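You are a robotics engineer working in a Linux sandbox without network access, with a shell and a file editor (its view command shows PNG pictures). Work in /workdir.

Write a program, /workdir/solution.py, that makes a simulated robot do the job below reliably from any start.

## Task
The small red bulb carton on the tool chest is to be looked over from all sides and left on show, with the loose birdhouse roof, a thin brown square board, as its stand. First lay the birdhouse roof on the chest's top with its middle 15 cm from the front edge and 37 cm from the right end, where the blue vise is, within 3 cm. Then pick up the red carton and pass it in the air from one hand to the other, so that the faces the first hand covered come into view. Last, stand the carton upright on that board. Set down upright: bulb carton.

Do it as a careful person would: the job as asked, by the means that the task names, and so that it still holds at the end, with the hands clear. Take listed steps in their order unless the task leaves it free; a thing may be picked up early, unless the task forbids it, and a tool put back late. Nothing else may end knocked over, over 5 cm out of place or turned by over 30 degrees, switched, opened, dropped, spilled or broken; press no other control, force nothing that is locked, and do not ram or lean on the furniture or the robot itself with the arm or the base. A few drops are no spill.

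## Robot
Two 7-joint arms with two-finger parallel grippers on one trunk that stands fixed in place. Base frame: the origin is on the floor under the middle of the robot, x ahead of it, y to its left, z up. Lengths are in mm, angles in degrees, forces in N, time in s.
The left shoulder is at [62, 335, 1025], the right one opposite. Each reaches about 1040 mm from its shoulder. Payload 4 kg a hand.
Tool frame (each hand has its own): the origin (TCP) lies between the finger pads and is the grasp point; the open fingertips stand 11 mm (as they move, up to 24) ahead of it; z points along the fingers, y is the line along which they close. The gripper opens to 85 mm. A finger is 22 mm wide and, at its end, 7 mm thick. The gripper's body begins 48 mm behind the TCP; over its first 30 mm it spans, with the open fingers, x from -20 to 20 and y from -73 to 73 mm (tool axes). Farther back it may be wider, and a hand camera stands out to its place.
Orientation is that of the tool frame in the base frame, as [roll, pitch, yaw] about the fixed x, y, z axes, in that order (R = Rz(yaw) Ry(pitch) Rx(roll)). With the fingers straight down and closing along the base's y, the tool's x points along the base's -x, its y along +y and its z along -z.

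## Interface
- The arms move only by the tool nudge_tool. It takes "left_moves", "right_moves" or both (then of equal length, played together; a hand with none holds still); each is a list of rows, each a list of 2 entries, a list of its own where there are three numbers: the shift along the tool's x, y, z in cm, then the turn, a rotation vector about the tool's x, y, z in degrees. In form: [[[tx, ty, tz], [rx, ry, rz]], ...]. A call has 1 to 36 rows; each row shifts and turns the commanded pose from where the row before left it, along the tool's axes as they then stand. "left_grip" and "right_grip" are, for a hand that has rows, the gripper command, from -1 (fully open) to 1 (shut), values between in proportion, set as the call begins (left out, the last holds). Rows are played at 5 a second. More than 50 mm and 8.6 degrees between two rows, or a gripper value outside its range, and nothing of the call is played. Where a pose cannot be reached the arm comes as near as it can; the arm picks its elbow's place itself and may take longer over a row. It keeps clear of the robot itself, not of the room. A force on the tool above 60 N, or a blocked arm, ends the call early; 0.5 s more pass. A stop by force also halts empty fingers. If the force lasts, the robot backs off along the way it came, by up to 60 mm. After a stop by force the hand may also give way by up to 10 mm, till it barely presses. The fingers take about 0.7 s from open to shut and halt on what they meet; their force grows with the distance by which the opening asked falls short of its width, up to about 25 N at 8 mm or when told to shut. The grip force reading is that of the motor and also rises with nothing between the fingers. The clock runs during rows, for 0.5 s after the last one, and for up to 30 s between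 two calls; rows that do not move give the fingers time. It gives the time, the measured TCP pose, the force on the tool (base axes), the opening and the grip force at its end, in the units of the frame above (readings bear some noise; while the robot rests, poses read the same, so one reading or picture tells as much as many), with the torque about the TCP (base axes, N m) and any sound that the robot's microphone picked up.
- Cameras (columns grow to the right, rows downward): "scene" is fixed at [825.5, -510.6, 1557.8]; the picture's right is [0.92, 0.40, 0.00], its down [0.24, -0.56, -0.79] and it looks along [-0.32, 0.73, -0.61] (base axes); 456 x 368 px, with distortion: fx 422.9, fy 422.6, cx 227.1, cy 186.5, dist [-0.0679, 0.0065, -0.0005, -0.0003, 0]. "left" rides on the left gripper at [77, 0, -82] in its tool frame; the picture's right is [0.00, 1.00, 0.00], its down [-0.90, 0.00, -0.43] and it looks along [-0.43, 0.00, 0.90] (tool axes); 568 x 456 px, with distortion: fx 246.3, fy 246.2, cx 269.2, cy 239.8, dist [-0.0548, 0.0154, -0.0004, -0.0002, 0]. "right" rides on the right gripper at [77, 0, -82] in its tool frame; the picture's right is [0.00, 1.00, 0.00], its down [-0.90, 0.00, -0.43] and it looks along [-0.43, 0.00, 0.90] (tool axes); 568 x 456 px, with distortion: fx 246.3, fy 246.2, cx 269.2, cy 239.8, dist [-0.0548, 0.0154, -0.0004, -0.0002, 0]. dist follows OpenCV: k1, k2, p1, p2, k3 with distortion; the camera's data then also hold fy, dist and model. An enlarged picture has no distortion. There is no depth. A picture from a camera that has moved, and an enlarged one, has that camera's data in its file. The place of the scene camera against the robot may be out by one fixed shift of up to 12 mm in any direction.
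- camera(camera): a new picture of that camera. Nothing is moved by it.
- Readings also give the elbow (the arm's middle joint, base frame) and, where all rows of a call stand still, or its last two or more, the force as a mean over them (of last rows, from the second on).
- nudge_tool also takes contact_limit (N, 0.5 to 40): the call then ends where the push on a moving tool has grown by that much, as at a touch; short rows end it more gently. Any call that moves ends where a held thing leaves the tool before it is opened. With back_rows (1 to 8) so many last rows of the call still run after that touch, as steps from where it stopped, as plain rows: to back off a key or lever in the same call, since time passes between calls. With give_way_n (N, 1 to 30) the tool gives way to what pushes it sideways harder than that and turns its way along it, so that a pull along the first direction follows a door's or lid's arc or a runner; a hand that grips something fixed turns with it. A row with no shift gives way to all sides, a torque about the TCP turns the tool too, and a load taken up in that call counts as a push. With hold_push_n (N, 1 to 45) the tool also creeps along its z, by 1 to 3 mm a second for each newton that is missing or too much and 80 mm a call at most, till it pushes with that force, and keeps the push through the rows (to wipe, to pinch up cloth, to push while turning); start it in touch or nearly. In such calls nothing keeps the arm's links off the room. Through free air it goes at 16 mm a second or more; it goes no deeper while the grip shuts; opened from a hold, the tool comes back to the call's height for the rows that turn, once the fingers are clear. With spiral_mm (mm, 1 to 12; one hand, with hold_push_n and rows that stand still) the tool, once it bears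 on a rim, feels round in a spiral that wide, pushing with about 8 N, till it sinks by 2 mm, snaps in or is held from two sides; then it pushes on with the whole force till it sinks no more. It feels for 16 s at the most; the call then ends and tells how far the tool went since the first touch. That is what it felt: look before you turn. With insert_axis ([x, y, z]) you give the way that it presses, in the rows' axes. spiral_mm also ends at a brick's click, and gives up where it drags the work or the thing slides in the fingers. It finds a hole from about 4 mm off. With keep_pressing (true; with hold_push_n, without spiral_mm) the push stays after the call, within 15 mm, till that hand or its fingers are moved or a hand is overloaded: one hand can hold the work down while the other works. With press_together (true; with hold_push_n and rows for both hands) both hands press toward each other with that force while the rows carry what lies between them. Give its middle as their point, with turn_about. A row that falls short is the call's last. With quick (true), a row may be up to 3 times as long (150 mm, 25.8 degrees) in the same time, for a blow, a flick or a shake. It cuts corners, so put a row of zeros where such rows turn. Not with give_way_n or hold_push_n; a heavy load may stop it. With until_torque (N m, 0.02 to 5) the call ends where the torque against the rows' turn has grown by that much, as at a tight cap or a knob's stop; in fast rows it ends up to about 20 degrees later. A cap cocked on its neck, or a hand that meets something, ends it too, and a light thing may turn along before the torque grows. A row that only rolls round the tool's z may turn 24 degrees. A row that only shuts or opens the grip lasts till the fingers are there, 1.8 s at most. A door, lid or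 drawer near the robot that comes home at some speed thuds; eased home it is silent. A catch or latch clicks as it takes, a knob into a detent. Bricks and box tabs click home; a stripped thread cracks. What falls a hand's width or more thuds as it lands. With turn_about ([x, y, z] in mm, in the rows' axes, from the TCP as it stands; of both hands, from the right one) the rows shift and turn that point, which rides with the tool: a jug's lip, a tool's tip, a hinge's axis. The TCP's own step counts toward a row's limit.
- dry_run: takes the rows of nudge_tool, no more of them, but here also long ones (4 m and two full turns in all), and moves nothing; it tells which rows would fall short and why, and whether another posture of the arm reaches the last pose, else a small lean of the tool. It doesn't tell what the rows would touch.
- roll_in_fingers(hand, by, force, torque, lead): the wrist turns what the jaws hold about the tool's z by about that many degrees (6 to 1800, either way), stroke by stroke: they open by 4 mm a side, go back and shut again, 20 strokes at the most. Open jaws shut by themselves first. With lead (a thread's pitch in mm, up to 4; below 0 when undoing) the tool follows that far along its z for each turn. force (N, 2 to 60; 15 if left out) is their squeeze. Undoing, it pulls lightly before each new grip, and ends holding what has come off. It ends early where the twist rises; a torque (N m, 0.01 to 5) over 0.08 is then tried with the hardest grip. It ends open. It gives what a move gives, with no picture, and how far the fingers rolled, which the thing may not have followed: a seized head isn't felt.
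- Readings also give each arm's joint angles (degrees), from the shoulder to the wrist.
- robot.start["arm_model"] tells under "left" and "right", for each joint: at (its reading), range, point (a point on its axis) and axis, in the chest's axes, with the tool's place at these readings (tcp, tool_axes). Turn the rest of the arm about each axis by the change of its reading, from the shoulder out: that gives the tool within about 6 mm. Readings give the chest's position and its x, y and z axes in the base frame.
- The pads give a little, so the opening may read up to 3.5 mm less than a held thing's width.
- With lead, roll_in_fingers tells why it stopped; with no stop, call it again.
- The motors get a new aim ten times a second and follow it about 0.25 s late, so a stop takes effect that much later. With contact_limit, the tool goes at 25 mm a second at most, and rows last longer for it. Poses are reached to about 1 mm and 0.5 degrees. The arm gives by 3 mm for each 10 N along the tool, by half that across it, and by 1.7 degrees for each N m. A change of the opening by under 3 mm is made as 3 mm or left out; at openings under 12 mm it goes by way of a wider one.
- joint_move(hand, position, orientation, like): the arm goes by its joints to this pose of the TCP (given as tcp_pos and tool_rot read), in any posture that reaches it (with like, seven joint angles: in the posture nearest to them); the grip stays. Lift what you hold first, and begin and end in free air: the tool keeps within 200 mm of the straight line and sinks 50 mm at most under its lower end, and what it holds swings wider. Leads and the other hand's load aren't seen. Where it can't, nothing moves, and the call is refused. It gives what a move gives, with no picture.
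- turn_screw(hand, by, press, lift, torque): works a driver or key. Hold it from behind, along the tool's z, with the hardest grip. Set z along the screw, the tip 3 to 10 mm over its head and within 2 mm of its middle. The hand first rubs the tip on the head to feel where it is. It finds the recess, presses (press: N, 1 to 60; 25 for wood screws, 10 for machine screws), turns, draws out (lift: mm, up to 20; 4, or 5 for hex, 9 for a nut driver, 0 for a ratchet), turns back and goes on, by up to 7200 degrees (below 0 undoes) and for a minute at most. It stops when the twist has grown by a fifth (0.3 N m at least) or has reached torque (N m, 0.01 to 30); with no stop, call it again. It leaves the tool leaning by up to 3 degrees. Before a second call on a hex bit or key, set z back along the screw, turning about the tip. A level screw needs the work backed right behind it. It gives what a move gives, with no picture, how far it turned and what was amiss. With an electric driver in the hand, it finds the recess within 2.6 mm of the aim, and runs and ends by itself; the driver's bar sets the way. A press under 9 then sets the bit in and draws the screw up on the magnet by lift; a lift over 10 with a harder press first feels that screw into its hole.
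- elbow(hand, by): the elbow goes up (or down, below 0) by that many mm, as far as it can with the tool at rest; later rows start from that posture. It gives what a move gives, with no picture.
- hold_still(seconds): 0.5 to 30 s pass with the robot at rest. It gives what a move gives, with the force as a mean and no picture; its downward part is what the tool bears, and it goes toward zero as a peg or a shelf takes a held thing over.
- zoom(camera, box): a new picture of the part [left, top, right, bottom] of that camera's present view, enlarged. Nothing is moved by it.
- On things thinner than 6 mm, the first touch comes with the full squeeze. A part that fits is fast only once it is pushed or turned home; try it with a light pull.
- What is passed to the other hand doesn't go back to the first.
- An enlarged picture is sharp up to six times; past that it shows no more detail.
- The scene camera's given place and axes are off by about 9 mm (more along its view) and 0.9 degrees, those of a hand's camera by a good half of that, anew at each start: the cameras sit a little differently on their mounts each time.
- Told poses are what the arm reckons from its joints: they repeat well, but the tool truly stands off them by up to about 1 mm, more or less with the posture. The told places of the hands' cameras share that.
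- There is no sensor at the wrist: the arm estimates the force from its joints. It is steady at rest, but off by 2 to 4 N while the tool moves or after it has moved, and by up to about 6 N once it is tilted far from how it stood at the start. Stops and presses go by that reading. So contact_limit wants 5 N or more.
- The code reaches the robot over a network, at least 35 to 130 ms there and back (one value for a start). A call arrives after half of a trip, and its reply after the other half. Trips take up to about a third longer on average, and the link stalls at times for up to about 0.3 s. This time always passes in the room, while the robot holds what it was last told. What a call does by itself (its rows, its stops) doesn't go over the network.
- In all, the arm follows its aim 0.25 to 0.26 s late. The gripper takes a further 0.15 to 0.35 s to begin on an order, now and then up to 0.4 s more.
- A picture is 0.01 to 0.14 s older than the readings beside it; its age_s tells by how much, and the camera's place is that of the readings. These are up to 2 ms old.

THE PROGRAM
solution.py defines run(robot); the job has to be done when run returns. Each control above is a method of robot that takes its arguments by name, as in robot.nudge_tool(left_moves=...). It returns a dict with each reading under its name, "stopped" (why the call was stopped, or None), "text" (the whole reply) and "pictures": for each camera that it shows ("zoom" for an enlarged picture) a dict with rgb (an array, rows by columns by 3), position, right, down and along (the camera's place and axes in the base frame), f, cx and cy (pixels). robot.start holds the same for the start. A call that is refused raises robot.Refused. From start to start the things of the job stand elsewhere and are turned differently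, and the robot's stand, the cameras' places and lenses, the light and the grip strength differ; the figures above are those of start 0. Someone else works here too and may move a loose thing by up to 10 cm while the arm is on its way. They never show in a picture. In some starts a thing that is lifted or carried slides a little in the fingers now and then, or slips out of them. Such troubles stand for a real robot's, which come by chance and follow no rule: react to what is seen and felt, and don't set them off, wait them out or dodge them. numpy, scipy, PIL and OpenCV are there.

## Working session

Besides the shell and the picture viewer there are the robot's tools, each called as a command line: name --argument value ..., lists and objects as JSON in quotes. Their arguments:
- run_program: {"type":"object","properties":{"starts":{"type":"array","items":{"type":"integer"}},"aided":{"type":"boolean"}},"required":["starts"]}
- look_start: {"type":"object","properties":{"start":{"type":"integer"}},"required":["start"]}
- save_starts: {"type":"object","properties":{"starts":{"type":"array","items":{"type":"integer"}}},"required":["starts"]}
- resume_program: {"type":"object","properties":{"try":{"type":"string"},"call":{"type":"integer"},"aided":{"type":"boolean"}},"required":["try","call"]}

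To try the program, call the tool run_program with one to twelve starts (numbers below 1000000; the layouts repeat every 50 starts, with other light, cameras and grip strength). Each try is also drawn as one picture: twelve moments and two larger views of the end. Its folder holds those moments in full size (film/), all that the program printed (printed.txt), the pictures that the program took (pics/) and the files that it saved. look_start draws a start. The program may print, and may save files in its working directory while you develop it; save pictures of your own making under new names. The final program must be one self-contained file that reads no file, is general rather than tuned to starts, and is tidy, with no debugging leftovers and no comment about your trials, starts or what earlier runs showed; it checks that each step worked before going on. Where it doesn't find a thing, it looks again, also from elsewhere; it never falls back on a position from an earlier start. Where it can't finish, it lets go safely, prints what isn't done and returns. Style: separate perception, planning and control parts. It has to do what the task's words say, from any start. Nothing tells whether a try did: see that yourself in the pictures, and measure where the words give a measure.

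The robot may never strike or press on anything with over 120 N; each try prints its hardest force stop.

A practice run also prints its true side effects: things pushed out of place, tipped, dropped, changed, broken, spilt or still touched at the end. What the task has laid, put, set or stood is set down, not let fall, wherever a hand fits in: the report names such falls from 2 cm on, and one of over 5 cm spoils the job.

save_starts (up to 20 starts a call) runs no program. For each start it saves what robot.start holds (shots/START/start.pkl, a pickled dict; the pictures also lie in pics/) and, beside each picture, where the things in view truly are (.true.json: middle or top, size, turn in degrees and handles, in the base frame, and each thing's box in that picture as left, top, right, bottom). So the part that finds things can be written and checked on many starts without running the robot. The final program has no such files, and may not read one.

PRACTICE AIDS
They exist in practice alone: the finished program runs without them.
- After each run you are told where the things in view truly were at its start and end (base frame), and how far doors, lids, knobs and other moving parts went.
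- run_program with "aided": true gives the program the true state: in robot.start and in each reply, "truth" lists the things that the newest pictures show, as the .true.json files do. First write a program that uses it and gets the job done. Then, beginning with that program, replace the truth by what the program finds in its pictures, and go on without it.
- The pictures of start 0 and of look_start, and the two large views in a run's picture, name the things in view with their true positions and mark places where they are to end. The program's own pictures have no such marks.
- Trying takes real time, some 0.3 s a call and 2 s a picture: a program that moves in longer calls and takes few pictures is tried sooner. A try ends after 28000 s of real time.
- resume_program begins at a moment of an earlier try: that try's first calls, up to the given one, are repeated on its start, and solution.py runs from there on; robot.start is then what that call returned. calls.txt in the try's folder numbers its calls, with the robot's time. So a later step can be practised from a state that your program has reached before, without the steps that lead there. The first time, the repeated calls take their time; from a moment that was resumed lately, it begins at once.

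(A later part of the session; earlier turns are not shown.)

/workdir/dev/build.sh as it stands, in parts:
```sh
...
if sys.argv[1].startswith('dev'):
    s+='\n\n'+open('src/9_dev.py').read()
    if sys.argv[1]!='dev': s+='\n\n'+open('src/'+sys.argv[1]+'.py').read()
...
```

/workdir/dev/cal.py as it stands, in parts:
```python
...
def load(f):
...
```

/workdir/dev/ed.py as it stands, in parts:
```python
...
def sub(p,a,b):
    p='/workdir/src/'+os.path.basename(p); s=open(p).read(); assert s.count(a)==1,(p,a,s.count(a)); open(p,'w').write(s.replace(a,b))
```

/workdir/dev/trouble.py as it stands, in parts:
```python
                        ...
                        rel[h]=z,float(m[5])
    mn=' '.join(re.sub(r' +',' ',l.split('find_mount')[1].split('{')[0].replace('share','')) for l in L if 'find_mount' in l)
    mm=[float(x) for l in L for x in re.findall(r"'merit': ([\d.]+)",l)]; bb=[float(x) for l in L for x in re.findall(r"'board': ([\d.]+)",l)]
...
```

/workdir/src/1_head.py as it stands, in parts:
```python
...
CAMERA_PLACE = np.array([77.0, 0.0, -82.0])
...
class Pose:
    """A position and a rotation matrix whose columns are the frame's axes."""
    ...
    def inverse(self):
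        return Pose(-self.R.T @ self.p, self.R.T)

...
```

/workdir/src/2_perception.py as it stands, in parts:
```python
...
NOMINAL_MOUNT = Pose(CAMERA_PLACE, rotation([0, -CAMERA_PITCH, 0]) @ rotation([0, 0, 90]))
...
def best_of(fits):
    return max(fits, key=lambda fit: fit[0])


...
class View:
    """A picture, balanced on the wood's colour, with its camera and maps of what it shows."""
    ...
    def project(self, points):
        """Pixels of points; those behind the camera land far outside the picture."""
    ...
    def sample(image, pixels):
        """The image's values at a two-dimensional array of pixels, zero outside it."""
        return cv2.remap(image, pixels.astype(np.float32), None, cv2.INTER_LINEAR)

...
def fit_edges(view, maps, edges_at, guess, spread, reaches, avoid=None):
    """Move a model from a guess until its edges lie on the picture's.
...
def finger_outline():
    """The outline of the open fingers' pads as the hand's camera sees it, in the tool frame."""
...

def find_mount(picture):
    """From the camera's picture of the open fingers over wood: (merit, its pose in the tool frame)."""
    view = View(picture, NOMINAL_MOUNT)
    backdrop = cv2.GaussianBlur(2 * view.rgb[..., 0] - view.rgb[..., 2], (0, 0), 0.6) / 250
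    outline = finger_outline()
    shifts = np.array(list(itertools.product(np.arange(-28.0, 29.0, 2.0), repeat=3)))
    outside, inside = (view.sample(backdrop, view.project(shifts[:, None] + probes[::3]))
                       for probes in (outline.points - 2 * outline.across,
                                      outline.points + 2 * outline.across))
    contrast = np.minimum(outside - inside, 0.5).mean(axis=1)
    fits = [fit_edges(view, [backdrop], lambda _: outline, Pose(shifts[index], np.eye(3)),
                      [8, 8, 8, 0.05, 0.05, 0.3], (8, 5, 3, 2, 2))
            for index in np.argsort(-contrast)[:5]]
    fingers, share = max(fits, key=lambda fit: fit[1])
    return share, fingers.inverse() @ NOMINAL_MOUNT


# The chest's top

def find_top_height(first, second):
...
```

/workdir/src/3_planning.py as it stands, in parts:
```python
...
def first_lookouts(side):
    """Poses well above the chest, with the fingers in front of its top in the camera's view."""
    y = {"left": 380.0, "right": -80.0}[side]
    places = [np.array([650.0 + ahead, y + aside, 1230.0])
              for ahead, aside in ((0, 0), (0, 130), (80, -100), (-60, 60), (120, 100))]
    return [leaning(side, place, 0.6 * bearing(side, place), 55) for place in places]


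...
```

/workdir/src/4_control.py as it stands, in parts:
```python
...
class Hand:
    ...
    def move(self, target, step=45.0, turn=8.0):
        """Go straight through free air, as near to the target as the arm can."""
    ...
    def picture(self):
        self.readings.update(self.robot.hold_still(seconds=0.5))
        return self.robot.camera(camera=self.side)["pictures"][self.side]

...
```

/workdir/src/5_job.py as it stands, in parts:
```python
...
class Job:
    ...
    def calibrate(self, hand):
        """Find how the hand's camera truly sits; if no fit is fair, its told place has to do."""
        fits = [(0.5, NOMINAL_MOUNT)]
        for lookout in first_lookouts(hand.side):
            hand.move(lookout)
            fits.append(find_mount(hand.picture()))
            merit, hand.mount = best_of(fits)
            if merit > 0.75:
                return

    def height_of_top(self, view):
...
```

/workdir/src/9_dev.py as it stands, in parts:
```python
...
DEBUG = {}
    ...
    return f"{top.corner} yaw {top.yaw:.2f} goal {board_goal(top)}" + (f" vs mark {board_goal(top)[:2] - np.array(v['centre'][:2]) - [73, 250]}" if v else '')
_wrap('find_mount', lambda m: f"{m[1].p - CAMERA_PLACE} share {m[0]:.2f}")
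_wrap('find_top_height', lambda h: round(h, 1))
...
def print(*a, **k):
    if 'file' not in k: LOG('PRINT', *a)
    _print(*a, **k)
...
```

```bash
cd /workdir; python3 - <<'E'
import sys; sys.path.insert(0,'dev')
from ed import sub
H,P,L,C,J=('1_head.py','2_perception.py','3_planning.py','4_control.py','5_job.py')
s=open('src/'+P).read()
a=s.index('def find_mount'); b=s.index('# The chest\'s top\n')
s=s[:a]+'''def find_mount(pictures):
    """The camera's pose in the tool frame, from its pictures of the open fingers, or None.

    Each part of the dark fingers needs wood behind it in one of the pictures.
    """
    views = [View(picture, NOMINAL_MOUNT) for picture in pictures]
    warmth = np.max([2 * view.rgb[..., 0] - view.rgb[..., 2] for view in views], axis=0)
    view, backdrop, outline = views[0], cv2.GaussianBlur(warmth, (0, 0), 0.6) / 250, finger_outline()
    shifts = np.array(list(itertools.product(np.arange(-28.0, 29.0, 2.0), repeat=3)))
    outside, inside = (view.sample(backdrop, view.project(shifts[:, None] + probes[::3]))
                       for probes in (outline.points - 2 * outline.across,
                                      outline.points + 2 * outline.across))
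    contrast = np.minimum(outside - inside, 0.5).mean(axis=1)
    fits = [fit_edges(view, [backdrop], lambda _: outline, Pose(shifts[index], np.eye(3)),
                      [8, 8, 8, 0.05, 0.05, 0.3], (8, 5, 3, 2, 2))
            for index in np.argsort(-contrast)[:5]]
    fingers, share = max(fits, key=lambda fit: fit[1])
    DEBUG['share'] = share
    return fingers.inverse() @ NOMINAL_MOUNT if share > 0.72 else None


'''+s[b:]
open('src/'+P,'w').write(s)
sub(J,'''        """Find how the hand's camera truly sits; if no fit is fair, its told place has to do."""
        fits = [(0.5, NOMINAL_MOUNT)]
        for lookout in first_lookouts(hand.side):
            hand.move(lookout)
            fits.append(find_mount(hand.picture()))
            merit, hand.mount = best_of(fits)
            if merit > 0.75:
                return
''','''        """Find how the hand's camera truly sits; failing that, its told place has to do."""
        pictures = []
        for lookout in first_lookouts(hand.side):
            hand.move(lookout)
            pictures.append(hand.picture())
            mount = find_mount(pictures)
            if mount is not None:
                hand.mount = mount
                return
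''')
sub('9_dev.py','''lambda m: f"{m[1].p - CAMERA_PLACE} share {m[0]:.2f}")''','''lambda m: f"{m.p - CAMERA_PLACE}")''')
E
sed -i "s/l.split('find_mount')\[1\].split('{')\[0\].replace('share','')/re.sub(r\"[{}:']|share|[\\\\d.]+s$\",'',l.split('find_mount')[1])/" dev/trouble.py
dev/build.sh dev; cd dev; python3 - <<'E'
from cal import *
for d in ('017_start11','017_start9','020_start14','021_start7','024_start0','025_start25','026_start52'):
    pics=[load(f)[1][0] for f in sorted(glob.glob(f'../runs/{d}/c*_find_mount.pkl'))[1:]]
    out=[]
    for k in range(1,len(pics)+1):
        m=find_mount(pics[:k]); out.append((round(float(DEBUG['share']),2),m and (m.p-CAMERA_PLACE).round(1).tolist()))
    print(d,out)
E
```

```text
1454 lines
017_start11 [(0.6, None), (0.92, [1.8, -2.3, 6.0])]
017_start9 [(0.62, None), (0.92, [-7.2, -1.7, 5.7])]
020_start14 [(0.58, None), (0.91, [1.0, -0.6, 5.6])]
021_start7 [(0.66, None), (0.92, [-4.7, -0.4, 4.0])]
024_start0 [(0.67, None), (0.93, [0.2, -1.9, -3.9])]
025_start25 [(0.58, None), (0.91, [3.9, -1.7, -4.4])]
026_start52 [(0.84, [-0.6, 1.6, 18.4]), (0.9, [-0.6, 1.6, 18.5]), (0.91, [-0.6, 1.7, 18.6]), (0.91, [-0.6, 1.7, 18.6]), (0.91, [-0.6, 1.7, 18.6])]
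```

run_program --starts '[101,153,204,256,308,360,411,467,519,572,625,678]' --aided true

```text
start 101: the program ran to its end; ended at 125 s after 92 calls; force stops 0; side effects: none; picture: runs/028_start101/film.png
truly, at the start (base frame, mm): birdhouse roof middle [814.0, 28.0, 935.0], turned 42.0 degrees; tool chest top top [855.0, 530.0, 930.0], turned -90.0 degrees; bulb box middle [822.0, 289.0, 985.0], turned 12.0 degrees; bench vise screw middle [590.0, -305.0, 1003.0], turned to 3780.0 degrees (shut 0.0, open 7200.0); bench vise jaw middle [697.0, -330.0, 1009.0], slid to 42.0 (shut 0.0, open 80.0)
truly, at the end (base frame, mm): birdhouse roof middle [766.0, -88.0, 935.0], turned 41.0 degrees; tool chest top top [855.0, 530.0, 930.0], turned -90.0 degrees; bulb box middle [767.0, -89.0, 996.0], turned -90.0 degrees; bench vise screw middle [590.0, -305.0, 1003.0], turned to 3780.0 degrees (shut 0.0, open 7200.0); bench vise jaw middle [697.0, -330.0, 1009.0], slid to 42.0 (shut 0.0, open 80.0); marker middle [990.0, -132.0, 1000.0], turned -58.0 degrees; pencil middle [990.0, -108.0, 1000.0], turned -33.0 degrees; pen cup middle [1002.0, -120.0, 980.0], turned 0.0 degrees; marker middle [1014.0, -108.0, 1000.0], turned -87.0 degrees; marker middle [1014.0, -132.0, 1000.0], turned -46.0 degrees; yard tool battery middle [988.0, -345.0, 1074.0], turned 0.0 degrees; big battery charger middle [988.0, -345.0, 975.0], turned 0.0 degrees
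truly, parts that move: bench vise screw turns from 0 (shut) to 7200 (open) degrees: 3780 at the start, 3780 to 3780 on the way, 3780 at the end; bench vise jaw slides from 0 (shut) to 80 (open) mm: 42 at the start, 42 to 42 on the way, 42 at the end; top wide chest drawer slides from 0 (shut) to 340 (open) mm: 0 at the start, 0 to 0 on the way, 0 at the end; tool chest key turns from 0 (shut) to 90 (open) degrees: -0 at the start, -0 to -0 on the way, -0 at the end; tool chest door turns from 0 (shut) to 100 (open) degrees: 0 at the start, 0 to 0 on the way, 0 at the end; fourth wide chest drawer slides from 0 (shut) to 340 (open) mm: 0 at the start, 0 to 0 on the way, 0 at the end; third wide chest drawer slides from 0 (shut) to 340 (open) mm: 0 at the start, 0 to 0 on the way, 0 at the end; power station switch turns from 0 (shut) to 50 (open) degrees: 50 at the start, 50 to 50 on the way, 50 at the end
Done: the carton stands on the birdhouse roof.

start 153: the program ran to its end; ended at 131 s after 92 calls; force stops 0; side effects: none; picture: runs/028_start153/film.png
truly, at the start (base frame, mm): birdhouse roof middle [784.0, -36.0, 935.0], turned -75.0 degrees; tool chest top top [805.0, 480.0, 930.0], turned -90.0 degrees; bulb box middle [898.0, 542.0, 985.0], turned 52.0 degrees; bench vise screw middle [540.0, -355.0, 1003.0], turned to 3780.0 degrees (shut 0.0, open 7200.0); bench vise jaw middle [647.0, -380.0, 1009.0], slid to 42.0 (shut 0.0, open 80.0); tool chest key middle [582.0, 350.0, 879.0], turned to -0.0 degrees (shut 0.0, open 90.0)
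truly, at the end (base frame, mm): birdhouse roof middle [724.0, -137.0, 935.0], turned -73.0 degrees; tool chest top top [805.0, 480.0, 930.0], turned -90.0 degrees; bulb box middle [723.0, -137.0, 996.0], turned -90.0 degrees; bench vise screw middle [540.0, -355.0, 1003.0], turned to 3780.0 degrees (shut 0.0, open 7200.0); bench vise jaw middle [647.0, -380.0, 1009.0], slid to 42.0 (shut 0.0, open 80.0); marker middle [973.0, -78.0, 1000.0], turned -14.0 degrees; pencil middle [973.0, -54.0, 1000.0], turned -47.0 degrees; pen cup middle [985.0, -66.0, 980.0], turned 0.0 degrees; marker middle [997.0, -78.0, 1000.0], turned -2.0 degrees; marker middle [997.0, -54.0, 1000.0], turned -60.0 degrees; yard tool battery middle [938.0, -395.0, 1074.0], turned 0.0 degrees; big battery charger middle [938.0, -395.0, 975.0], turned 0.0 degrees
truly, parts that move: bench vise screw turns from 0 (shut) to 7200 (open) degrees: 3780 at the start, 3780 to 3780 on the way, 3780 at the end; bench vise jaw slides from 0 (shut) to 80 (open) mm: 42 at the start, 42 to 42 on the way, 42 at the end; tool chest key turns from 0 (shut) to 90 (open) degrees: -0 at the start, -0 to -0 on the way, -0 at the end; top wide chest drawer slides from 0 (shut) to 340 (open) mm: 0 at the start, 0 to 0 on the way, 0 at the end; fourth wide chest drawer slides from 0 (shut) to 340 (open) mm: 0 at the start, 0 to 0 on the way, 0 at the end; power station switch turns from 0 (shut) to 50 (open) degrees: 50 at the start, 50 to 50 on the way, 50 at the end
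Done: the carton stands on the birdhouse roof.

start 204: the program ran to its end; ended at 153 s after 106 calls; force stops 0; side effects: none; picture: runs/028_start204/film.png
truly, at the start (base frame, mm): birdhouse roof middle [734.0, 149.0, 935.0], turned -32.0 degrees; bulb box middle [789.0, 466.0, 985.0], turned 14.0 degrees; bench vise screw middle [540.0, -305.0, 1003.0], turned to 3780.0 degrees (shut 0.0, open 7200.0); bench vise jaw middle [647.0, -330.0, 1009.0], slid to 42.0 (shut 0.0, open 80.0)
truly, at the end (base frame, mm): birdhouse roof middle [720.0, -87.0, 935.0], turned -32.0 degrees; tool chest top top [805.0, 530.0, 930.0], turned -90.0 degrees; bulb box middle [722.0, -88.0, 996.0], turned -90.0 degrees; bench vise screw middle [540.0, -305.0, 1003.0], turned to 3780.0 degrees (shut 0.0, open 7200.0); bench vise jaw middle [647.0, -330.0, 1009.0], slid to 42.0 (shut 0.0, open 80.0); marker middle [903.0, -132.0, 1000.0], turned 13.0 degrees; pencil middle [903.0, -108.0, 1000.0], turned -43.0 degrees; marker middle [927.0, -108.0, 1000.0], turned -46.0 degrees; pen cup middle [915.0, -120.0, 980.0], turned 0.0 degrees; marker middle [927.0, -132.0, 1000.0], turned -32.0 degrees; yard tool battery middle [938.0, -345.0, 1074.0], turned 0.0 degrees; big battery charger middle [938.0, -345.0, 975.0], turned 0.0 degrees
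truly, parts that move: bench vise screw turns from 0 (shut) to 7200 (open) degrees: 3780 at the start, 3780 to 3780 on the way, 3780 at the end; bench vise jaw slides from 0 (shut) to 80 (open) mm: 42 at the start, 42 to 42 on the way, 42 at the end; tool chest key turns from 0 (shut) to 90 (open) degrees: -0 at the start, -0 to -0 on the way, -0 at the end; top wide chest drawer slides from 0 (shut) to 340 (open) mm: 0 at the start, 0 to 0 on the way, 0 at the end; fourth wide chest drawer slides from 0 (shut) to 340 (open) mm: 0 at the start, 0 to 0 on the way, 0 at the end; third wide chest drawer slides from 0 (shut) to 340 (open) mm: 0 at the start, 0 to 0 on the way, 0 at the end; power station switch turns from 0 (shut) to 50 (open) degrees: 50 at the start, 50 to 50 on the way, 50 at the end
Done: the carton stands on the birdhouse roof.

start 256: the program ran to its end; ended at 119 s after 92 calls; force stops 0; side effects: none; picture: runs/028_start256/film.png
truly, at the start (base frame, mm): birdhouse roof middle [636.0, -44.0, 935.0], turned -9.0 degrees; bulb box middle [813.0, 364.0, 985.0], turned 89.0 degrees; bench vise screw middle [540.0, -305.0, 1003.0], turned to 3780.0 degrees (shut 0.0, open 7200.0); bench vise jaw middle [647.0, -330.0, 1009.0], slid to 42.0 (shut 0.0, open 80.0); tool chest key middle [582.0, 400.0, 879.0], turned to -0.0 degrees (shut 0.0, open 90.0)
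truly, at the end (base frame, mm): birdhouse roof middle [717.0, -82.0, 935.0], turned -8.0 degrees; tool chest top top [805.0, 530.0, 930.0], turned -90.0 degrees; bulb box middle [720.0, -84.0, 996.0], turned 0.0 degrees; bench vise jaw middle [647.0, -330.0, 1009.0], slid to 42.0 (shut 0.0, open 80.0); pencil middle [973.0, -149.0, 1000.0], turned -41.0 degrees; marker middle [973.0, -173.0, 1000.0], turned -40.0 degrees; pen cup middle [985.0, -161.0, 980.0], turned 0.0 degrees; marker middle [997.0, -149.0, 1000.0], turned -35.0 degrees; marker middle [997.0, -173.0, 1000.0], turned -46.0 degrees; yard tool battery middle [938.0, -345.0, 1074.0], turned 0.0 degrees; big battery charger middle [938.0, -345.0, 975.0], turned 0.0 degrees
truly, parts that move: bench vise screw turns from 0 (shut) to 7200 (open) degrees: 3780 at the start, 3780 to 3780 on the way, 3780 at the end; bench vise jaw slides from 0 (shut) to 80 (open) mm: 42 at the start, 42 to 42 on the way, 42 at the end; tool chest key turns from 0 (shut) to 90 (open) degrees: -0 at the start, -0 to -0 on the way, -0 at the end; top wide chest drawer slides from 0 (shut) to 340 (open) mm: 0 at the start, 0 to 0 on the way, 0 at the end; fourth wide chest drawer slides from 0 (shut) to 340 (open) mm: 0 at the start, 0 to 0 on the way, 0 at the end; third wide chest drawer slides from 0 (shut) to 340 (open) mm: 0 at the start, 0 to 0 on the way, 0 at the end; power station switch turns from 0 (shut) to 50 (open) degrees: 50 at the start, 50 to 50 on the way, 50 at the end
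Done: the carton stands on the birdhouse roof.

start 308: the program ran to its end; ended at 120 s after 91 calls; force stops 0; side effects: none; picture: runs/028_start308/film.png
truly, at the start (base frame, mm): birdhouse roof middle [679.0, 3.0, 935.0], turned -151.0 degrees; tool chest top top [755.0, 530.0, 930.0], turned -90.0 degrees; bulb box middle [587.0, 441.0, 985.0], turned -70.0 degrees; bench vise screw middle [490.0, -305.0, 1003.0], turned to 3780.0 degrees (shut 0.0, open 7200.0); bench vise jaw middle [597.0, -330.0, 1009.0], slid to 42.0 (shut 0.0, open 80.0); tool chest key middle [532.0, 400.0, 879.0], turned to -0.0 degrees (shut 0.0, open 90.0)
truly, at the end (base frame, mm): birdhouse roof middle [671.0, -90.0, 935.0], turned -152.0 degrees; tool chest top top [755.0, 530.0, 930.0], turned -90.0 degrees; bulb box middle [670.0, -89.0, 996.0], turned -180.0 degrees; bench vise screw middle [490.0, -305.0, 1003.0], turned to 3780.0 degrees (shut 0.0, open 7200.0); bench vise jaw middle [597.0, -330.0, 1009.0], slid to 42.0 (shut 0.0, open 80.0); tool chest key middle [532.0, 400.0, 879.0], turned to -0.0 degrees (shut 0.0, open 90.0); pencil middle [923.0, -156.0, 1000.0], turned -48.0 degrees; marker middle [923.0, -180.0, 1000.0], turned -25.0 degrees; pen cup middle [935.0, -168.0, 980.0], turned 0.0 degrees; marker middle [947.0, -156.0, 1000.0], turned -45.0 degrees; marker middle [947.0, -180.0, 1000.0], turned -37.0 degrees; yard tool battery middle [888.0, -345.0, 1074.0], turned 0.0 degrees; big battery charger middle [888.0, -345.0, 975.0], turned 0.0 degrees
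truly, parts that move: bench vise screw turns from 0 (shut) to 7200 (open) degrees: 3780 at the start, 3780 to 3780 on the way, 3780 at the end; bench vise jaw slides from 0 (shut) to 80 (open) mm: 42 at the start, 42 to 42 on the way, 42 at the end; tool chest key turns from 0 (shut) to 90 (open) degrees: -0 at the start, -0 to -0 on the way, -0 at the end; top wide chest drawer slides from 0 (shut) to 340 (open) mm: 0 at the start, 0 to 0 on the way, 0 at the end; fourth wide chest drawer slides from 0 (shut) to 340 (open) mm: 0 at the start, 0 to 0 on the way, 0 at the end; third wide chest drawer slides from 0 (shut) to 340 (open) mm: 0 at the start, 0 to 0 on the way, 0 at the end; power station switch turns from 0 (shut) to 50 (open) degrees: 50 at the start, 50 to 50 on the way, 50 at the end
Done: the carton stands on the birdhouse roof.

start 360: the program ran to its end; ended at 132 s after 92 calls; force stops 0; side effects: none; picture: runs/028_start360/film.png
truly, at the start (base frame, mm): birdhouse roof middle [752.0, 118.0, 935.0], turned 2.0 degrees; bulb box middle [856.0, 397.0, 985.0], turned 52.0 degrees; bench vise screw middle [540.0, -305.0, 1003.0], turned to 3780.0 degrees (shut 0.0, open 7200.0); bench vise jaw middle [647.0, -330.0, 1009.0], slid to 42.0 (shut 0.0, open 80.0)
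truly, at the end (base frame, mm): birdhouse roof middle [720.0, -85.0, 935.0], turned 2.0 degrees; tool chest top top [805.0, 530.0, 930.0], turned -90.0 degrees; bulb box middle [724.0, -87.0, 996.0], turned 1.0 degrees; bench vise screw middle [540.0, -305.0, 1003.0], turned to 3780.0 degrees (shut 0.0, open 7200.0); bench vise jaw middle [647.0, -330.0, 1009.0], slid to 42.0 (shut 0.0, open 80.0); marker middle [886.0, -132.0, 1000.0], turned -7.0 degrees; pencil middle [886.0, -108.0, 1000.0], turned -32.0 degrees; marker middle [910.0, -108.0, 1000.0], turned -25.0 degrees; pen cup middle [898.0, -120.0, 980.0], turned 0.0 degrees; marker middle [910.0, -132.0, 1000.0], turned -34.0 degrees; yard tool battery middle [938.0, -345.0, 1074.0], turned 0.0 degrees; big battery charger middle [938.0, -345.0, 975.0], turned 0.0 degrees
truly, parts that move: bench vise screw turns from 0 (shut) to 7200 (open) degrees: 3780 at the start, 3780 to 3780 on the way, 3780 at the end; bench vise jaw slides from 0 (shut) to 80 (open) mm: 42 at the start, 42 to 42 on the way, 42 at the end; tool chest key turns from 0 (shut) to 90 (open) degrees: -0 at the start, -0 to -0 on the way, -0 at the end; top wide chest drawer slides from 0 (shut) to 340 (open) mm: 0 at the start, 0 to 0 on the way, 0 at the end; fourth wide chest drawer slides from 0 (shut) to 340 (open) mm: 0 at the start, 0 to 0 on the way, 0 at the end; power station switch turns from 0 (shut) to 50 (open) degrees: 50 at the start, 50 to 50 on the way, 50 at the end
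Done: the carton stands on the birdhouse roof.

start 411: the program ran to its end; ended at 128 s after 95 calls; force stops 0; side effects: none; picture: runs/028_start411/film.png
truly, at the start (base frame, mm): birdhouse roof middle [708.0, 207.0, 935.0], turned 159.0 degrees; tool chest top top [805.0, 580.0, 930.0], turned -90.0 degrees; bulb box middle [753.0, 498.0, 985.0], turned 74.0 degrees; bench vise screw middle [540.0, -255.0, 1003.0], turned to 3780.0 degrees (shut 0.0, open 7200.0); bench vise jaw middle [647.0, -280.0, 1009.0], slid to 42.0 (shut 0.0, open 80.0)
truly, at the end (base frame, mm): birdhouse roof middle [724.0, -37.0, 935.0], turned 159.0 degrees; tool chest top top [805.0, 580.0, 930.0], turned -90.0 degrees; bulb box middle [723.0, -37.0, 996.0], turned 0.0 degrees; bench vise jaw middle [647.0, -280.0, 1009.0], slid to 42.0 (shut 0.0, open 80.0); marker middle [886.0, -82.0, 1000.0], turned -7.0 degrees; pencil middle [886.0, -58.0, 1000.0], turned -32.0 degrees; marker middle [910.0, -58.0, 1000.0], turned -25.0 degrees; pen cup middle [898.0, -70.0, 980.0], turned 0.0 degrees; marker middle [910.0, -82.0, 1000.0], turned -34.0 degrees; tool chest key middle [582.0, 450.0, 879.0], turned to -0.0 degrees (shut 0.0, open 90.0); yard tool battery middle [938.0, -295.0, 1074.0], turned 0.0 degrees; big battery charger middle [938.0, -295.0, 975.0], turned 0.0 degrees
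truly, parts that move: bench vise screw turns from 0 (shut) to 7200 (open) degrees: 3780 at the start, 3780 to 3780 on the way, 3780 at the end; bench vise jaw slides from 0 (shut) to 80 (open) mm: 42 at the start, 42 to 42 on the way, 42 at the end; tool chest key turns from 0 (shut) to 90 (open) degrees: -0 at the start, -0 to -0 on the way, -0 at the end; top wide chest drawer slides from 0 (shut) to 340 (open) mm: 0 at the start, 0 to 0 on the way, 0 at the end; fourth wide chest drawer slides from 0 (shut) to 340 (open) mm: 0 at the start, 0 to 0 on the way, 0 at the end; third wide chest drawer slides from 0 (shut) to 340 (open) mm: 0 at the start, 0 to 0 on the way, 0 at the end; power station switch turns from 0 (shut) to 50 (open) degrees: 50 at the start, 50 to 50 on the way, 50 at the end
Done: the carton stands on the birdhouse roof.

start 467: the program ran to its end; ended at 131 s after 93 calls; force stops 0; side effects: none; picture: runs/028_start467/film.png
truly, at the start (base frame, mm): birdhouse roof middle [671.0, -3.0, 935.0], turned 153.0 degrees; tool chest top top [805.0, 530.0, 930.0], turned -90.0 degrees; bulb box middle [972.0, 409.0, 985.0], turned -157.0 degrees; bench vise screw middle [540.0, -305.0, 1003.0], turned to 3780.0 degrees (shut 0.0, open 7200.0); bench vise jaw middle [647.0, -330.0, 1009.0], slid to 42.0 (shut 0.0, open 80.0)
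truly, at the end (base frame, mm): birdhouse roof middle [719.0, -90.0, 935.0], turned 154.0 degrees; tool chest top top [805.0, 530.0, 930.0], turned -90.0 degrees; bulb box middle [720.0, -89.0, 996.0], turned 90.0 degrees; bench vise screw middle [540.0, -305.0, 1003.0], turned to 3780.0 degrees (shut 0.0, open 7200.0); bench vise jaw middle [647.0, -330.0, 1009.0], slid to 42.0 (shut 0.0, open 80.0); marker middle [973.0, -46.0, 1000.0], turned -34.0 degrees; pencil middle [973.0, -22.0, 1000.0], turned -32.0 degrees; pen cup middle [985.0, -34.0, 980.0], turned 0.0 degrees; marker middle [997.0, -46.0, 1000.0], turned -85.0 degrees; marker middle [997.0, -22.0, 1000.0], turned -22.0 degrees; yard tool battery middle [938.0, -345.0, 1074.0], turned 0.0 degrees; big battery charger middle [938.0, -345.0, 975.0], turned 0.0 degrees
truly, parts that move: bench vise screw turns from 0 (shut) to 7200 (open) degrees: 3780 at the start, 3780 to 3780 on the way, 3780 at the end; bench vise jaw slides from 0 (shut) to 80 (open) mm: 42 at the start, 42 to 42 on the way, 42 at the end; tool chest key turns from 0 (shut) to 90 (open) degrees: -0 at the start, -0 to -0 on the way, -0 at the end; top wide chest drawer slides from 0 (shut) to 340 (open) mm: 0 at the start, 0 to 0 on the way, 0 at the end; fourth wide chest drawer slides from 0 (shut) to 340 (open) mm: 0 at the start, 0 to 0 on the way, 0 at the end; power station switch turns from 0 (shut) to 50 (open) degrees: 50 at the start, 50 to 50 on the way, 50 at the end
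Done: the carton stands on the birdhouse roof.

start 519: the program ran to its end; ended at 130 s after 94 calls; force stops 0; side effects: none; picture: runs/028_start519/film.png
truly, at the start (base frame, mm): birdhouse roof middle [805.0, 82.0, 935.0], turned -137.0 degrees; tool chest top top [805.0, 530.0, 930.0], turned -90.0 degrees; bulb box middle [866.0, 308.0, 985.0], turned -176.0 degrees; bench vise screw middle [540.0, -305.0, 1003.0], turned to 3780.0 degrees (shut 0.0, open 7200.0); bench vise jaw middle [647.0, -330.0, 1009.0], slid to 42.0 (shut 0.0, open 80.0)
truly, at the end (base frame, mm): birdhouse roof middle [729.0, -87.0, 935.0], turned -137.0 degrees; tool chest top top [805.0, 530.0, 930.0], turned -90.0 degrees; bulb box middle [729.0, -85.0, 996.0], turned 90.0 degrees; bench vise screw middle [540.0, -305.0, 1003.0], turned to 3780.0 degrees (shut 0.0, open 7200.0); bench vise jaw middle [647.0, -330.0, 1009.0], slid to 42.0 (shut 0.0, open 80.0); pencil middle [973.0, -141.0, 1000.0], turned -6.0 degrees; marker middle [973.0, -165.0, 1000.0], turned 5.0 degrees; marker middle [997.0, -141.0, 1000.0], turned -15.0 degrees; pen cup middle [985.0, -153.0, 980.0], turned 0.0 degrees; marker middle [997.0, -165.0, 1000.0], turned -47.0 degrees; yard tool battery middle [938.0, -345.0, 1074.0], turned 0.0 degrees; big battery charger middle [938.0, -345.0, 975.0], turned 0.0 degrees
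truly, parts that move: bench vise screw turns from 0 (shut) to 7200 (open) degrees: 3780 at the start, 3780 to 3780 on the way, 3780 at the end; bench vise jaw slides from 0 (shut) to 80 (open) mm: 42 at the start, 42 to 42 on the way, 42 at the end; tool chest key turns from 0 (shut) to 90 (open) degrees: -0 at the start, -0 to -0 on the way, -0 at the end; top wide chest drawer slides from 0 (shut) to 340 (open) mm: 0 at the start, 0 to 0 on the way, 0 at the end; power station switch turns from 0 (shut) to 50 (open) degrees: 50 at the start, 50 to 50 on the way, 50 at the end; fourth wide chest drawer slides from 0 (shut) to 340 (open) mm: 0 at the start, 0 to 0 on the way, 0 at the end
Done: the carton stands on the birdhouse roof.

start 572: the program ran to its end; ended at 131 s after 91 calls; force stops 0; side effects: none; picture: runs/028_start572/film.png
truly, at the start (base frame, mm): birdhouse roof middle [714.0, 85.0, 935.0], turned -51.0 degrees; tool chest top top [805.0, 530.0, 930.0], turned -90.0 degrees; bulb box middle [681.0, 328.0, 985.0], turned 166.0 degrees; bench vise screw middle [540.0, -305.0, 1003.0], turned to 3780.0 degrees (shut 0.0, open 7200.0); bench vise jaw middle [647.0, -330.0, 1009.0], slid to 42.0 (shut 0.0, open 80.0)
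truly, at the end (base frame, mm): birdhouse roof middle [721.0, -84.0, 935.0], turned -50.0 degrees; tool chest top top [805.0, 530.0, 930.0], turned -90.0 degrees; bulb box middle [721.0, -86.0, 996.0], turned 90.0 degrees; bench vise screw middle [540.0, -305.0, 1003.0], turned to 3780.0 degrees (shut 0.0, open 7200.0); bench vise jaw middle [647.0, -330.0, 1009.0], slid to 42.0 (shut 0.0, open 80.0); marker middle [867.0, -132.0, 1000.0], turned -24.0 degrees; pencil middle [867.0, -108.0, 1000.0], turned -33.0 degrees; marker middle [891.0, -108.0, 1000.0], turned -36.0 degrees; pen cup middle [879.0, -120.0, 980.0], turned 0.0 degrees; marker middle [891.0, -132.0, 1000.0], turned -45.0 degrees; yard tool battery middle [938.0, -345.0, 1074.0], turned 0.0 degrees; big battery charger middle [938.0, -345.0, 975.0], turned 0.0 degrees
truly, parts that move: bench vise screw turns from 0 (shut) to 7200 (open) degrees: 3780 at the start, 3780 to 3780 on the way, 3780 at the end; bench vise jaw slides from 0 (shut) to 80 (open) mm: 42 at the start, 42 to 42 on the way, 42 at the end; tool chest key turns from 0 (shut) to 90 (open) degrees: -0 at the start, -0 to -0 on the way, -0 at the end; top wide chest drawer slides from 0 (shut) to 340 (open) mm: 0 at the start, 0 to 0 on the way, 0 at the end; fourth wide chest drawer slides from 0 (shut) to 340 (open) mm: 0 at the start, 0 to 0 on the way, 0 at the end; third wide chest drawer slides from 0 (shut) to 340 (open) mm: 0 at the start, 0 to 0 on the way, 0 at the end; power station switch turns from 0 (shut) to 50 (open) degrees: 50 at the start, 50 to 50 on the way, 50 at the end
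Done: the carton stands on the birdhouse roof.

start 625: the program ran to its end; ended at 145 s after 105 calls; force stops 0; side effects: none; picture: runs/028_start625/film.png
truly, at the start (base frame, mm): birdhouse roof middle [760.0, 202.0, 935.0], turned 31.0 degrees; tool chest top top [805.0, 580.0, 930.0], turned -90.0 degrees; bulb box middle [851.0, 390.0, 985.0], turned 96.0 degrees; bench vise screw middle [540.0, -255.0, 1003.0], turned to 3780.0 degrees (shut 0.0, open 7200.0); bench vise jaw middle [647.0, -280.0, 1009.0], slid to 42.0 (shut 0.0, open 80.0); tool chest key middle [582.0, 450.0, 879.0], turned to -0.0 degrees (shut 0.0, open 90.0)
truly, at the end (base frame, mm): birdhouse roof middle [715.0, -36.0, 935.0], turned 31.0 degrees; tool chest top top [805.0, 580.0, 930.0], turned -90.0 degrees; bulb box middle [718.0, -38.0, 996.0], turned -1.0 degrees; bench vise screw middle [540.0, -255.0, 1003.0], turned to 3780.0 degrees (shut 0.0, open 7200.0); bench vise jaw middle [647.0, -280.0, 1009.0], slid to 42.0 (shut 0.0, open 80.0); marker middle [867.0, -82.0, 1000.0], turned -24.0 degrees; pencil middle [867.0, -58.0, 1000.0], turned -33.0 degrees; marker middle [891.0, -58.0, 1000.0], turned -36.0 degrees; marker middle [891.0, -82.0, 1000.0], turned -45.0 degrees; pen cup middle [879.0, -70.0, 980.0], turned 0.0 degrees; yard tool battery middle [938.0, -295.0, 1074.0], turned 0.0 degrees; big battery charger middle [938.0, -295.0, 975.0], turned 0.0 degrees
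truly, parts that move: bench vise screw turns from 0 (shut) to 7200 (open) degrees: 3780 at the start, 3780 to 3780 on the way, 3780 at the end; bench vise jaw slides from 0 (shut) to 80 (open) mm: 42 at the start, 42 to 42 on the way, 42 at the end; tool chest key turns from 0 (shut) to 90 (open) degrees: -0 at the start, -0 to -0 on the way, -0 at the end; top wide chest drawer slides from 0 (shut) to 340 (open) mm: 0 at the start, 0 to 0 on the way, 0 at the end; fourth wide chest drawer slides from 0 (shut) to 340 (open) mm: 0 at the start, 0 to 0 on the way, 0 at the end; power station switch turns from 0 (shut) to 50 (open) degrees: 50 at the start, 50 to 50 on the way, 50 at the end
Done: the carton stands on the birdhouse roof.

start 678: the program ran to its end; ended at 130 s after 92 calls; force stops 0; side effects: none; picture: runs/028_start678/film.png
truly, at the start (base frame, mm): birdhouse roof middle [750.0, 104.0, 935.0], turned 62.0 degrees; tool chest top top [855.0, 530.0, 930.0], turned -90.0 degrees; bulb box middle [917.0, 341.0, 985.0], turned 3.0 degrees; bench vise screw middle [590.0, -305.0, 1003.0], turned to 3780.0 degrees (shut 0.0, open 7200.0); bench vise jaw middle [697.0, -330.0, 1009.0], slid to 42.0 (shut 0.0, open 80.0)
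truly, at the end (base frame, mm): birdhouse roof middle [763.0, -88.0, 935.0], turned 62.0 degrees; tool chest top top [855.0, 530.0, 930.0], turned -90.0 degrees; bulb box middle [767.0, -88.0, 996.0], turned -90.0 degrees; bench vise screw middle [590.0, -305.0, 1003.0], turned to 3780.0 degrees (shut 0.0, open 7200.0); bench vise jaw middle [697.0, -330.0, 1009.0], slid to 42.0 (shut 0.0, open 80.0); tool chest key middle [632.0, 400.0, 879.0], turned to -0.0 degrees (shut 0.0, open 90.0); pencil middle [1023.0, -157.0, 1000.0], turned -31.0 degrees; marker middle [1023.0, -181.0, 1000.0], turned -24.0 degrees; pen cup middle [1035.0, -169.0, 980.0], turned 0.0 degrees; marker middle [1047.0, -157.0, 1000.0], turned -47.0 degrees; marker middle [1047.0, -181.0, 1000.0], turned -40.0 degrees; yard tool battery middle [988.0, -345.0, 1074.0], turned 0.0 degrees; big battery charger middle [988.0, -345.0, 975.0], turned 0.0 degrees
truly, parts that move: bench vise screw turns from 0 (shut) to 7200 (open) degrees: 3780 at the start, 3780 to 3780 on the way, 3780 at the end; bench vise jaw slides from 0 (shut) to 80 (open) mm: 42 at the start, 42 to 42 on the way, 42 at the end; tool chest key turns from 0 (shut) to 90 (open) degrees: -0 at the start, -0 to -0 on the way, -0 at the end; top wide chest drawer slides from 0 (shut) to 340 (open) mm: 0 at the start, 0 to 0 on the way, 0 at the end; fourth wide chest drawer slides from 0 (shut) to 340 (open) mm: 0 at the start, 0 to 0 on the way, 0 at the end; third wide chest drawer slides from 0 (shut) to 340 (open) mm: 0 at the start, 0 to 0 on the way, 0 at the end; tool chest door turns from 0 (shut) to 100 (open) degrees: 0 at the start, 0 to 0 on the way, 0 at the end; power station switch turns from 0 (shut) to 50 (open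) degrees: 50 at the start, 50 to 50 on the way, 50 at the end
Done: the carton stands on the birdhouse roof.
```

```bash
cd /workdir; python3 dev/trouble.py 027 028 | cut -c1-220; for d in runs/028*; do grep -h "find_top " $d/log.txt | sed 's/.*find_top//' | cut -c1-90; done
```

```text
027_start52 F [12.8, 14.0]  [ 2.5 7.7 -1.7] 0.93   [-0.6 1.6 18.4] 0.83  merit>=0.92 board>=0.70   
028_start101 F [13.1, 13.7]  [ 5.7 -0.3 1.3] 0.89   [2.8 2.2 4. ] 0.79  merit>=1.06 board>=0.68   
028_start153 F [14.0, 14.8]  [-2.2 1.7 -2.5] 0.93   [ 5.4 -0.7 -11.1] 0.91  merit>=1.08 board>=0.66 c51 l slid -4 tilt 1  
028_start204 F [8.6, 13.1, 10.7, 15.0]  [ 1.5 4.6 -7.4] 0.9   [ 2.5 1.9 -3.2] 0.92  merit>=1.09 board>=0.65   
028_start256 F [10.0, 16.0, 12.5]  [-3.7 -0.4 -5.2] 0.92   [-3.5 0.1 -7.1] 0.92  merit>=1.11 board>=0.71   
028_start308 F [11.4, 13.8]  [2.3 3.8 5.4] 0.92   [-0.9 1.6 7. ] 0.92  merit>=1.05 board>=0.68 c51 l slid -6 tilt 3  
028_start360 F [10.9, 18.7, 17.6]  [-4.3 0.6 7.8] 0.89   [ 1.2 -3.1 -1.8] 0.92  merit>=1.01 board>=0.73   
028_start411 F [10.9, 19.4, 18.1]  [-0.5 -1.3 -0.4] 0.91   None 0.71   [-2.3 1.9 -4.5] 0.91  merit>=1.15 board>=0.71   
028_start467 F [10.5, 18.4, 13.0]  [1.7 4.6 7.4] 0.92   [ 6.3 3.8 -4.1] 0.92  merit>=1.05 board>=0.72   
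028_start519 F [8.2, 12.3, 8.4, 13.9]  [ 4.9 -1.3 -1.3] 0.92   [-1.6 -2.1 1.1] 0.92  merit>=1.06 board>=0.65 c49 l slid -32 tilt 1; c52 l slid -5 tilt 3  
028_start572 F [13.5, 14.4]  [ 1.5 2.3 -4.7] 0.92   [ 7. 1.9 -8.1] 0.92  merit>=1.05 board>=0.62   
028_start625 F [9.7, 15.8, 12.3]  [-2.7 0.1 -2.7] 0.91   None 0.58   [ 2.8 -3. 1.1] 0.92  merit>=1.04 board>=0.65 c65 l slid -4 tilt 2; c82 r slid -4 tilt 2  
028_start678 F [12.4, 12.9]  [ 5.8 5. -6.8] 0.92   [ 1.7 0.6 -12.5] 0.92  merit>=1.07 board>=0.65   
 [ 618.  -473.   927.5] yaw 0.18 goal [766.8 -92.5 938.5] vs mark [ -3.2 -12.5] {} 0.0s
 [ 573.9 -518.7  932.7] yaw 0.50 goal [ 720.6 -137.4  943.7] vs mark [ 0.6 -7.4] {} 0.0s
 [ 575.4 -471.   937.6] yaw 0.45 goal [722.4 -89.8 948.6] vs mark [ 2.4 -9.8] {} 0.0s
 [ 575.8 -468.7  936.5] yaw 0.33 goal [723.5 -87.8 947.5] vs mark [ 3.5 -7.8] {} 0.0s
 [ 525.3 -473.1  931.4] yaw 0.80 goal [670.  -91.  942.4] vs mark [ -0. -11.] {} 0.0s
 [ 577.  -470.9  937.8] yaw 0.40 goal [724.3 -89.8 948.8] vs mark [ 4.3 -9.8] {} 0.0s
 [ 572.8 -419.4  937.4] yaw -0.14 goal [723.7 -39.8 948.4] vs mark [ 3.7 -9.8] {} 0.0s
 [ 570.4 -468.   931.8] yaw 0.12 goal [719.7 -87.7 942.8] vs mark [-0.3 -7.7] {} 0.0s
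 [ 578.  -467.7  936.3] yaw 0.46 goal [724.9 -86.5 947.3] vs mark [ 4.9 -6.5] {} 0.0s
 [ 572.9 -470.   933.1] yaw 0.48 goal [719.7 -88.8 944.1] vs mark [-0.3 -8.8] {} 0.0s
 [ 572.8 -419.7  931.8] yaw 0.59 goal [718.8 -38.2 942.8] vs mark [-1.2 -8.2] {} 0.0s
 [ 619.4 -470.2  931.7] yaw 0.46 goal [766.3 -89.  942.7] vs mark [-3.7 -9. ] {} 0.0s
```

```bash
cd /workdir && ls && cat dev/build.sh && wc -l src/*.py
```

```text
dev
pics
runs
shots
solution.py
src
start0
#!/bin/bash
# dev/build.sh [dev] : joins src parts into solution.py
cd /workdir
python3 - "$1" <<'PY'
import sys,glob,re
parts=[open(f).read().strip('\n') for f in sorted(glob.glob('src/[1-5]_*.py'))]
s='\n\n\n'.join(parts)+'\n'
if sys.argv[1].startswith('dev'):
    s+='\n\n'+open('src/9_dev.py').read()
    if sys.argv[1]!='dev': s+='\n\n'+open('src/'+sys.argv[1]+'.py').read()
else: s=''.join(l for l in s.splitlines(True) if 'DEBUG' not in l)
open('solution.py','w').write(s); compile(s,'solution.py','exec'); print(len(s.splitlines()),'lines')
PY
  146 src/1_head.py
  521 src/2_perception.py
  263 src/3_planning.py
  156 src/4_control.py
  292 src/5_job.py
   70 src/9_dev.py
   29 src/devhook.py
   30 src/devtip.py
 1507 total
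```

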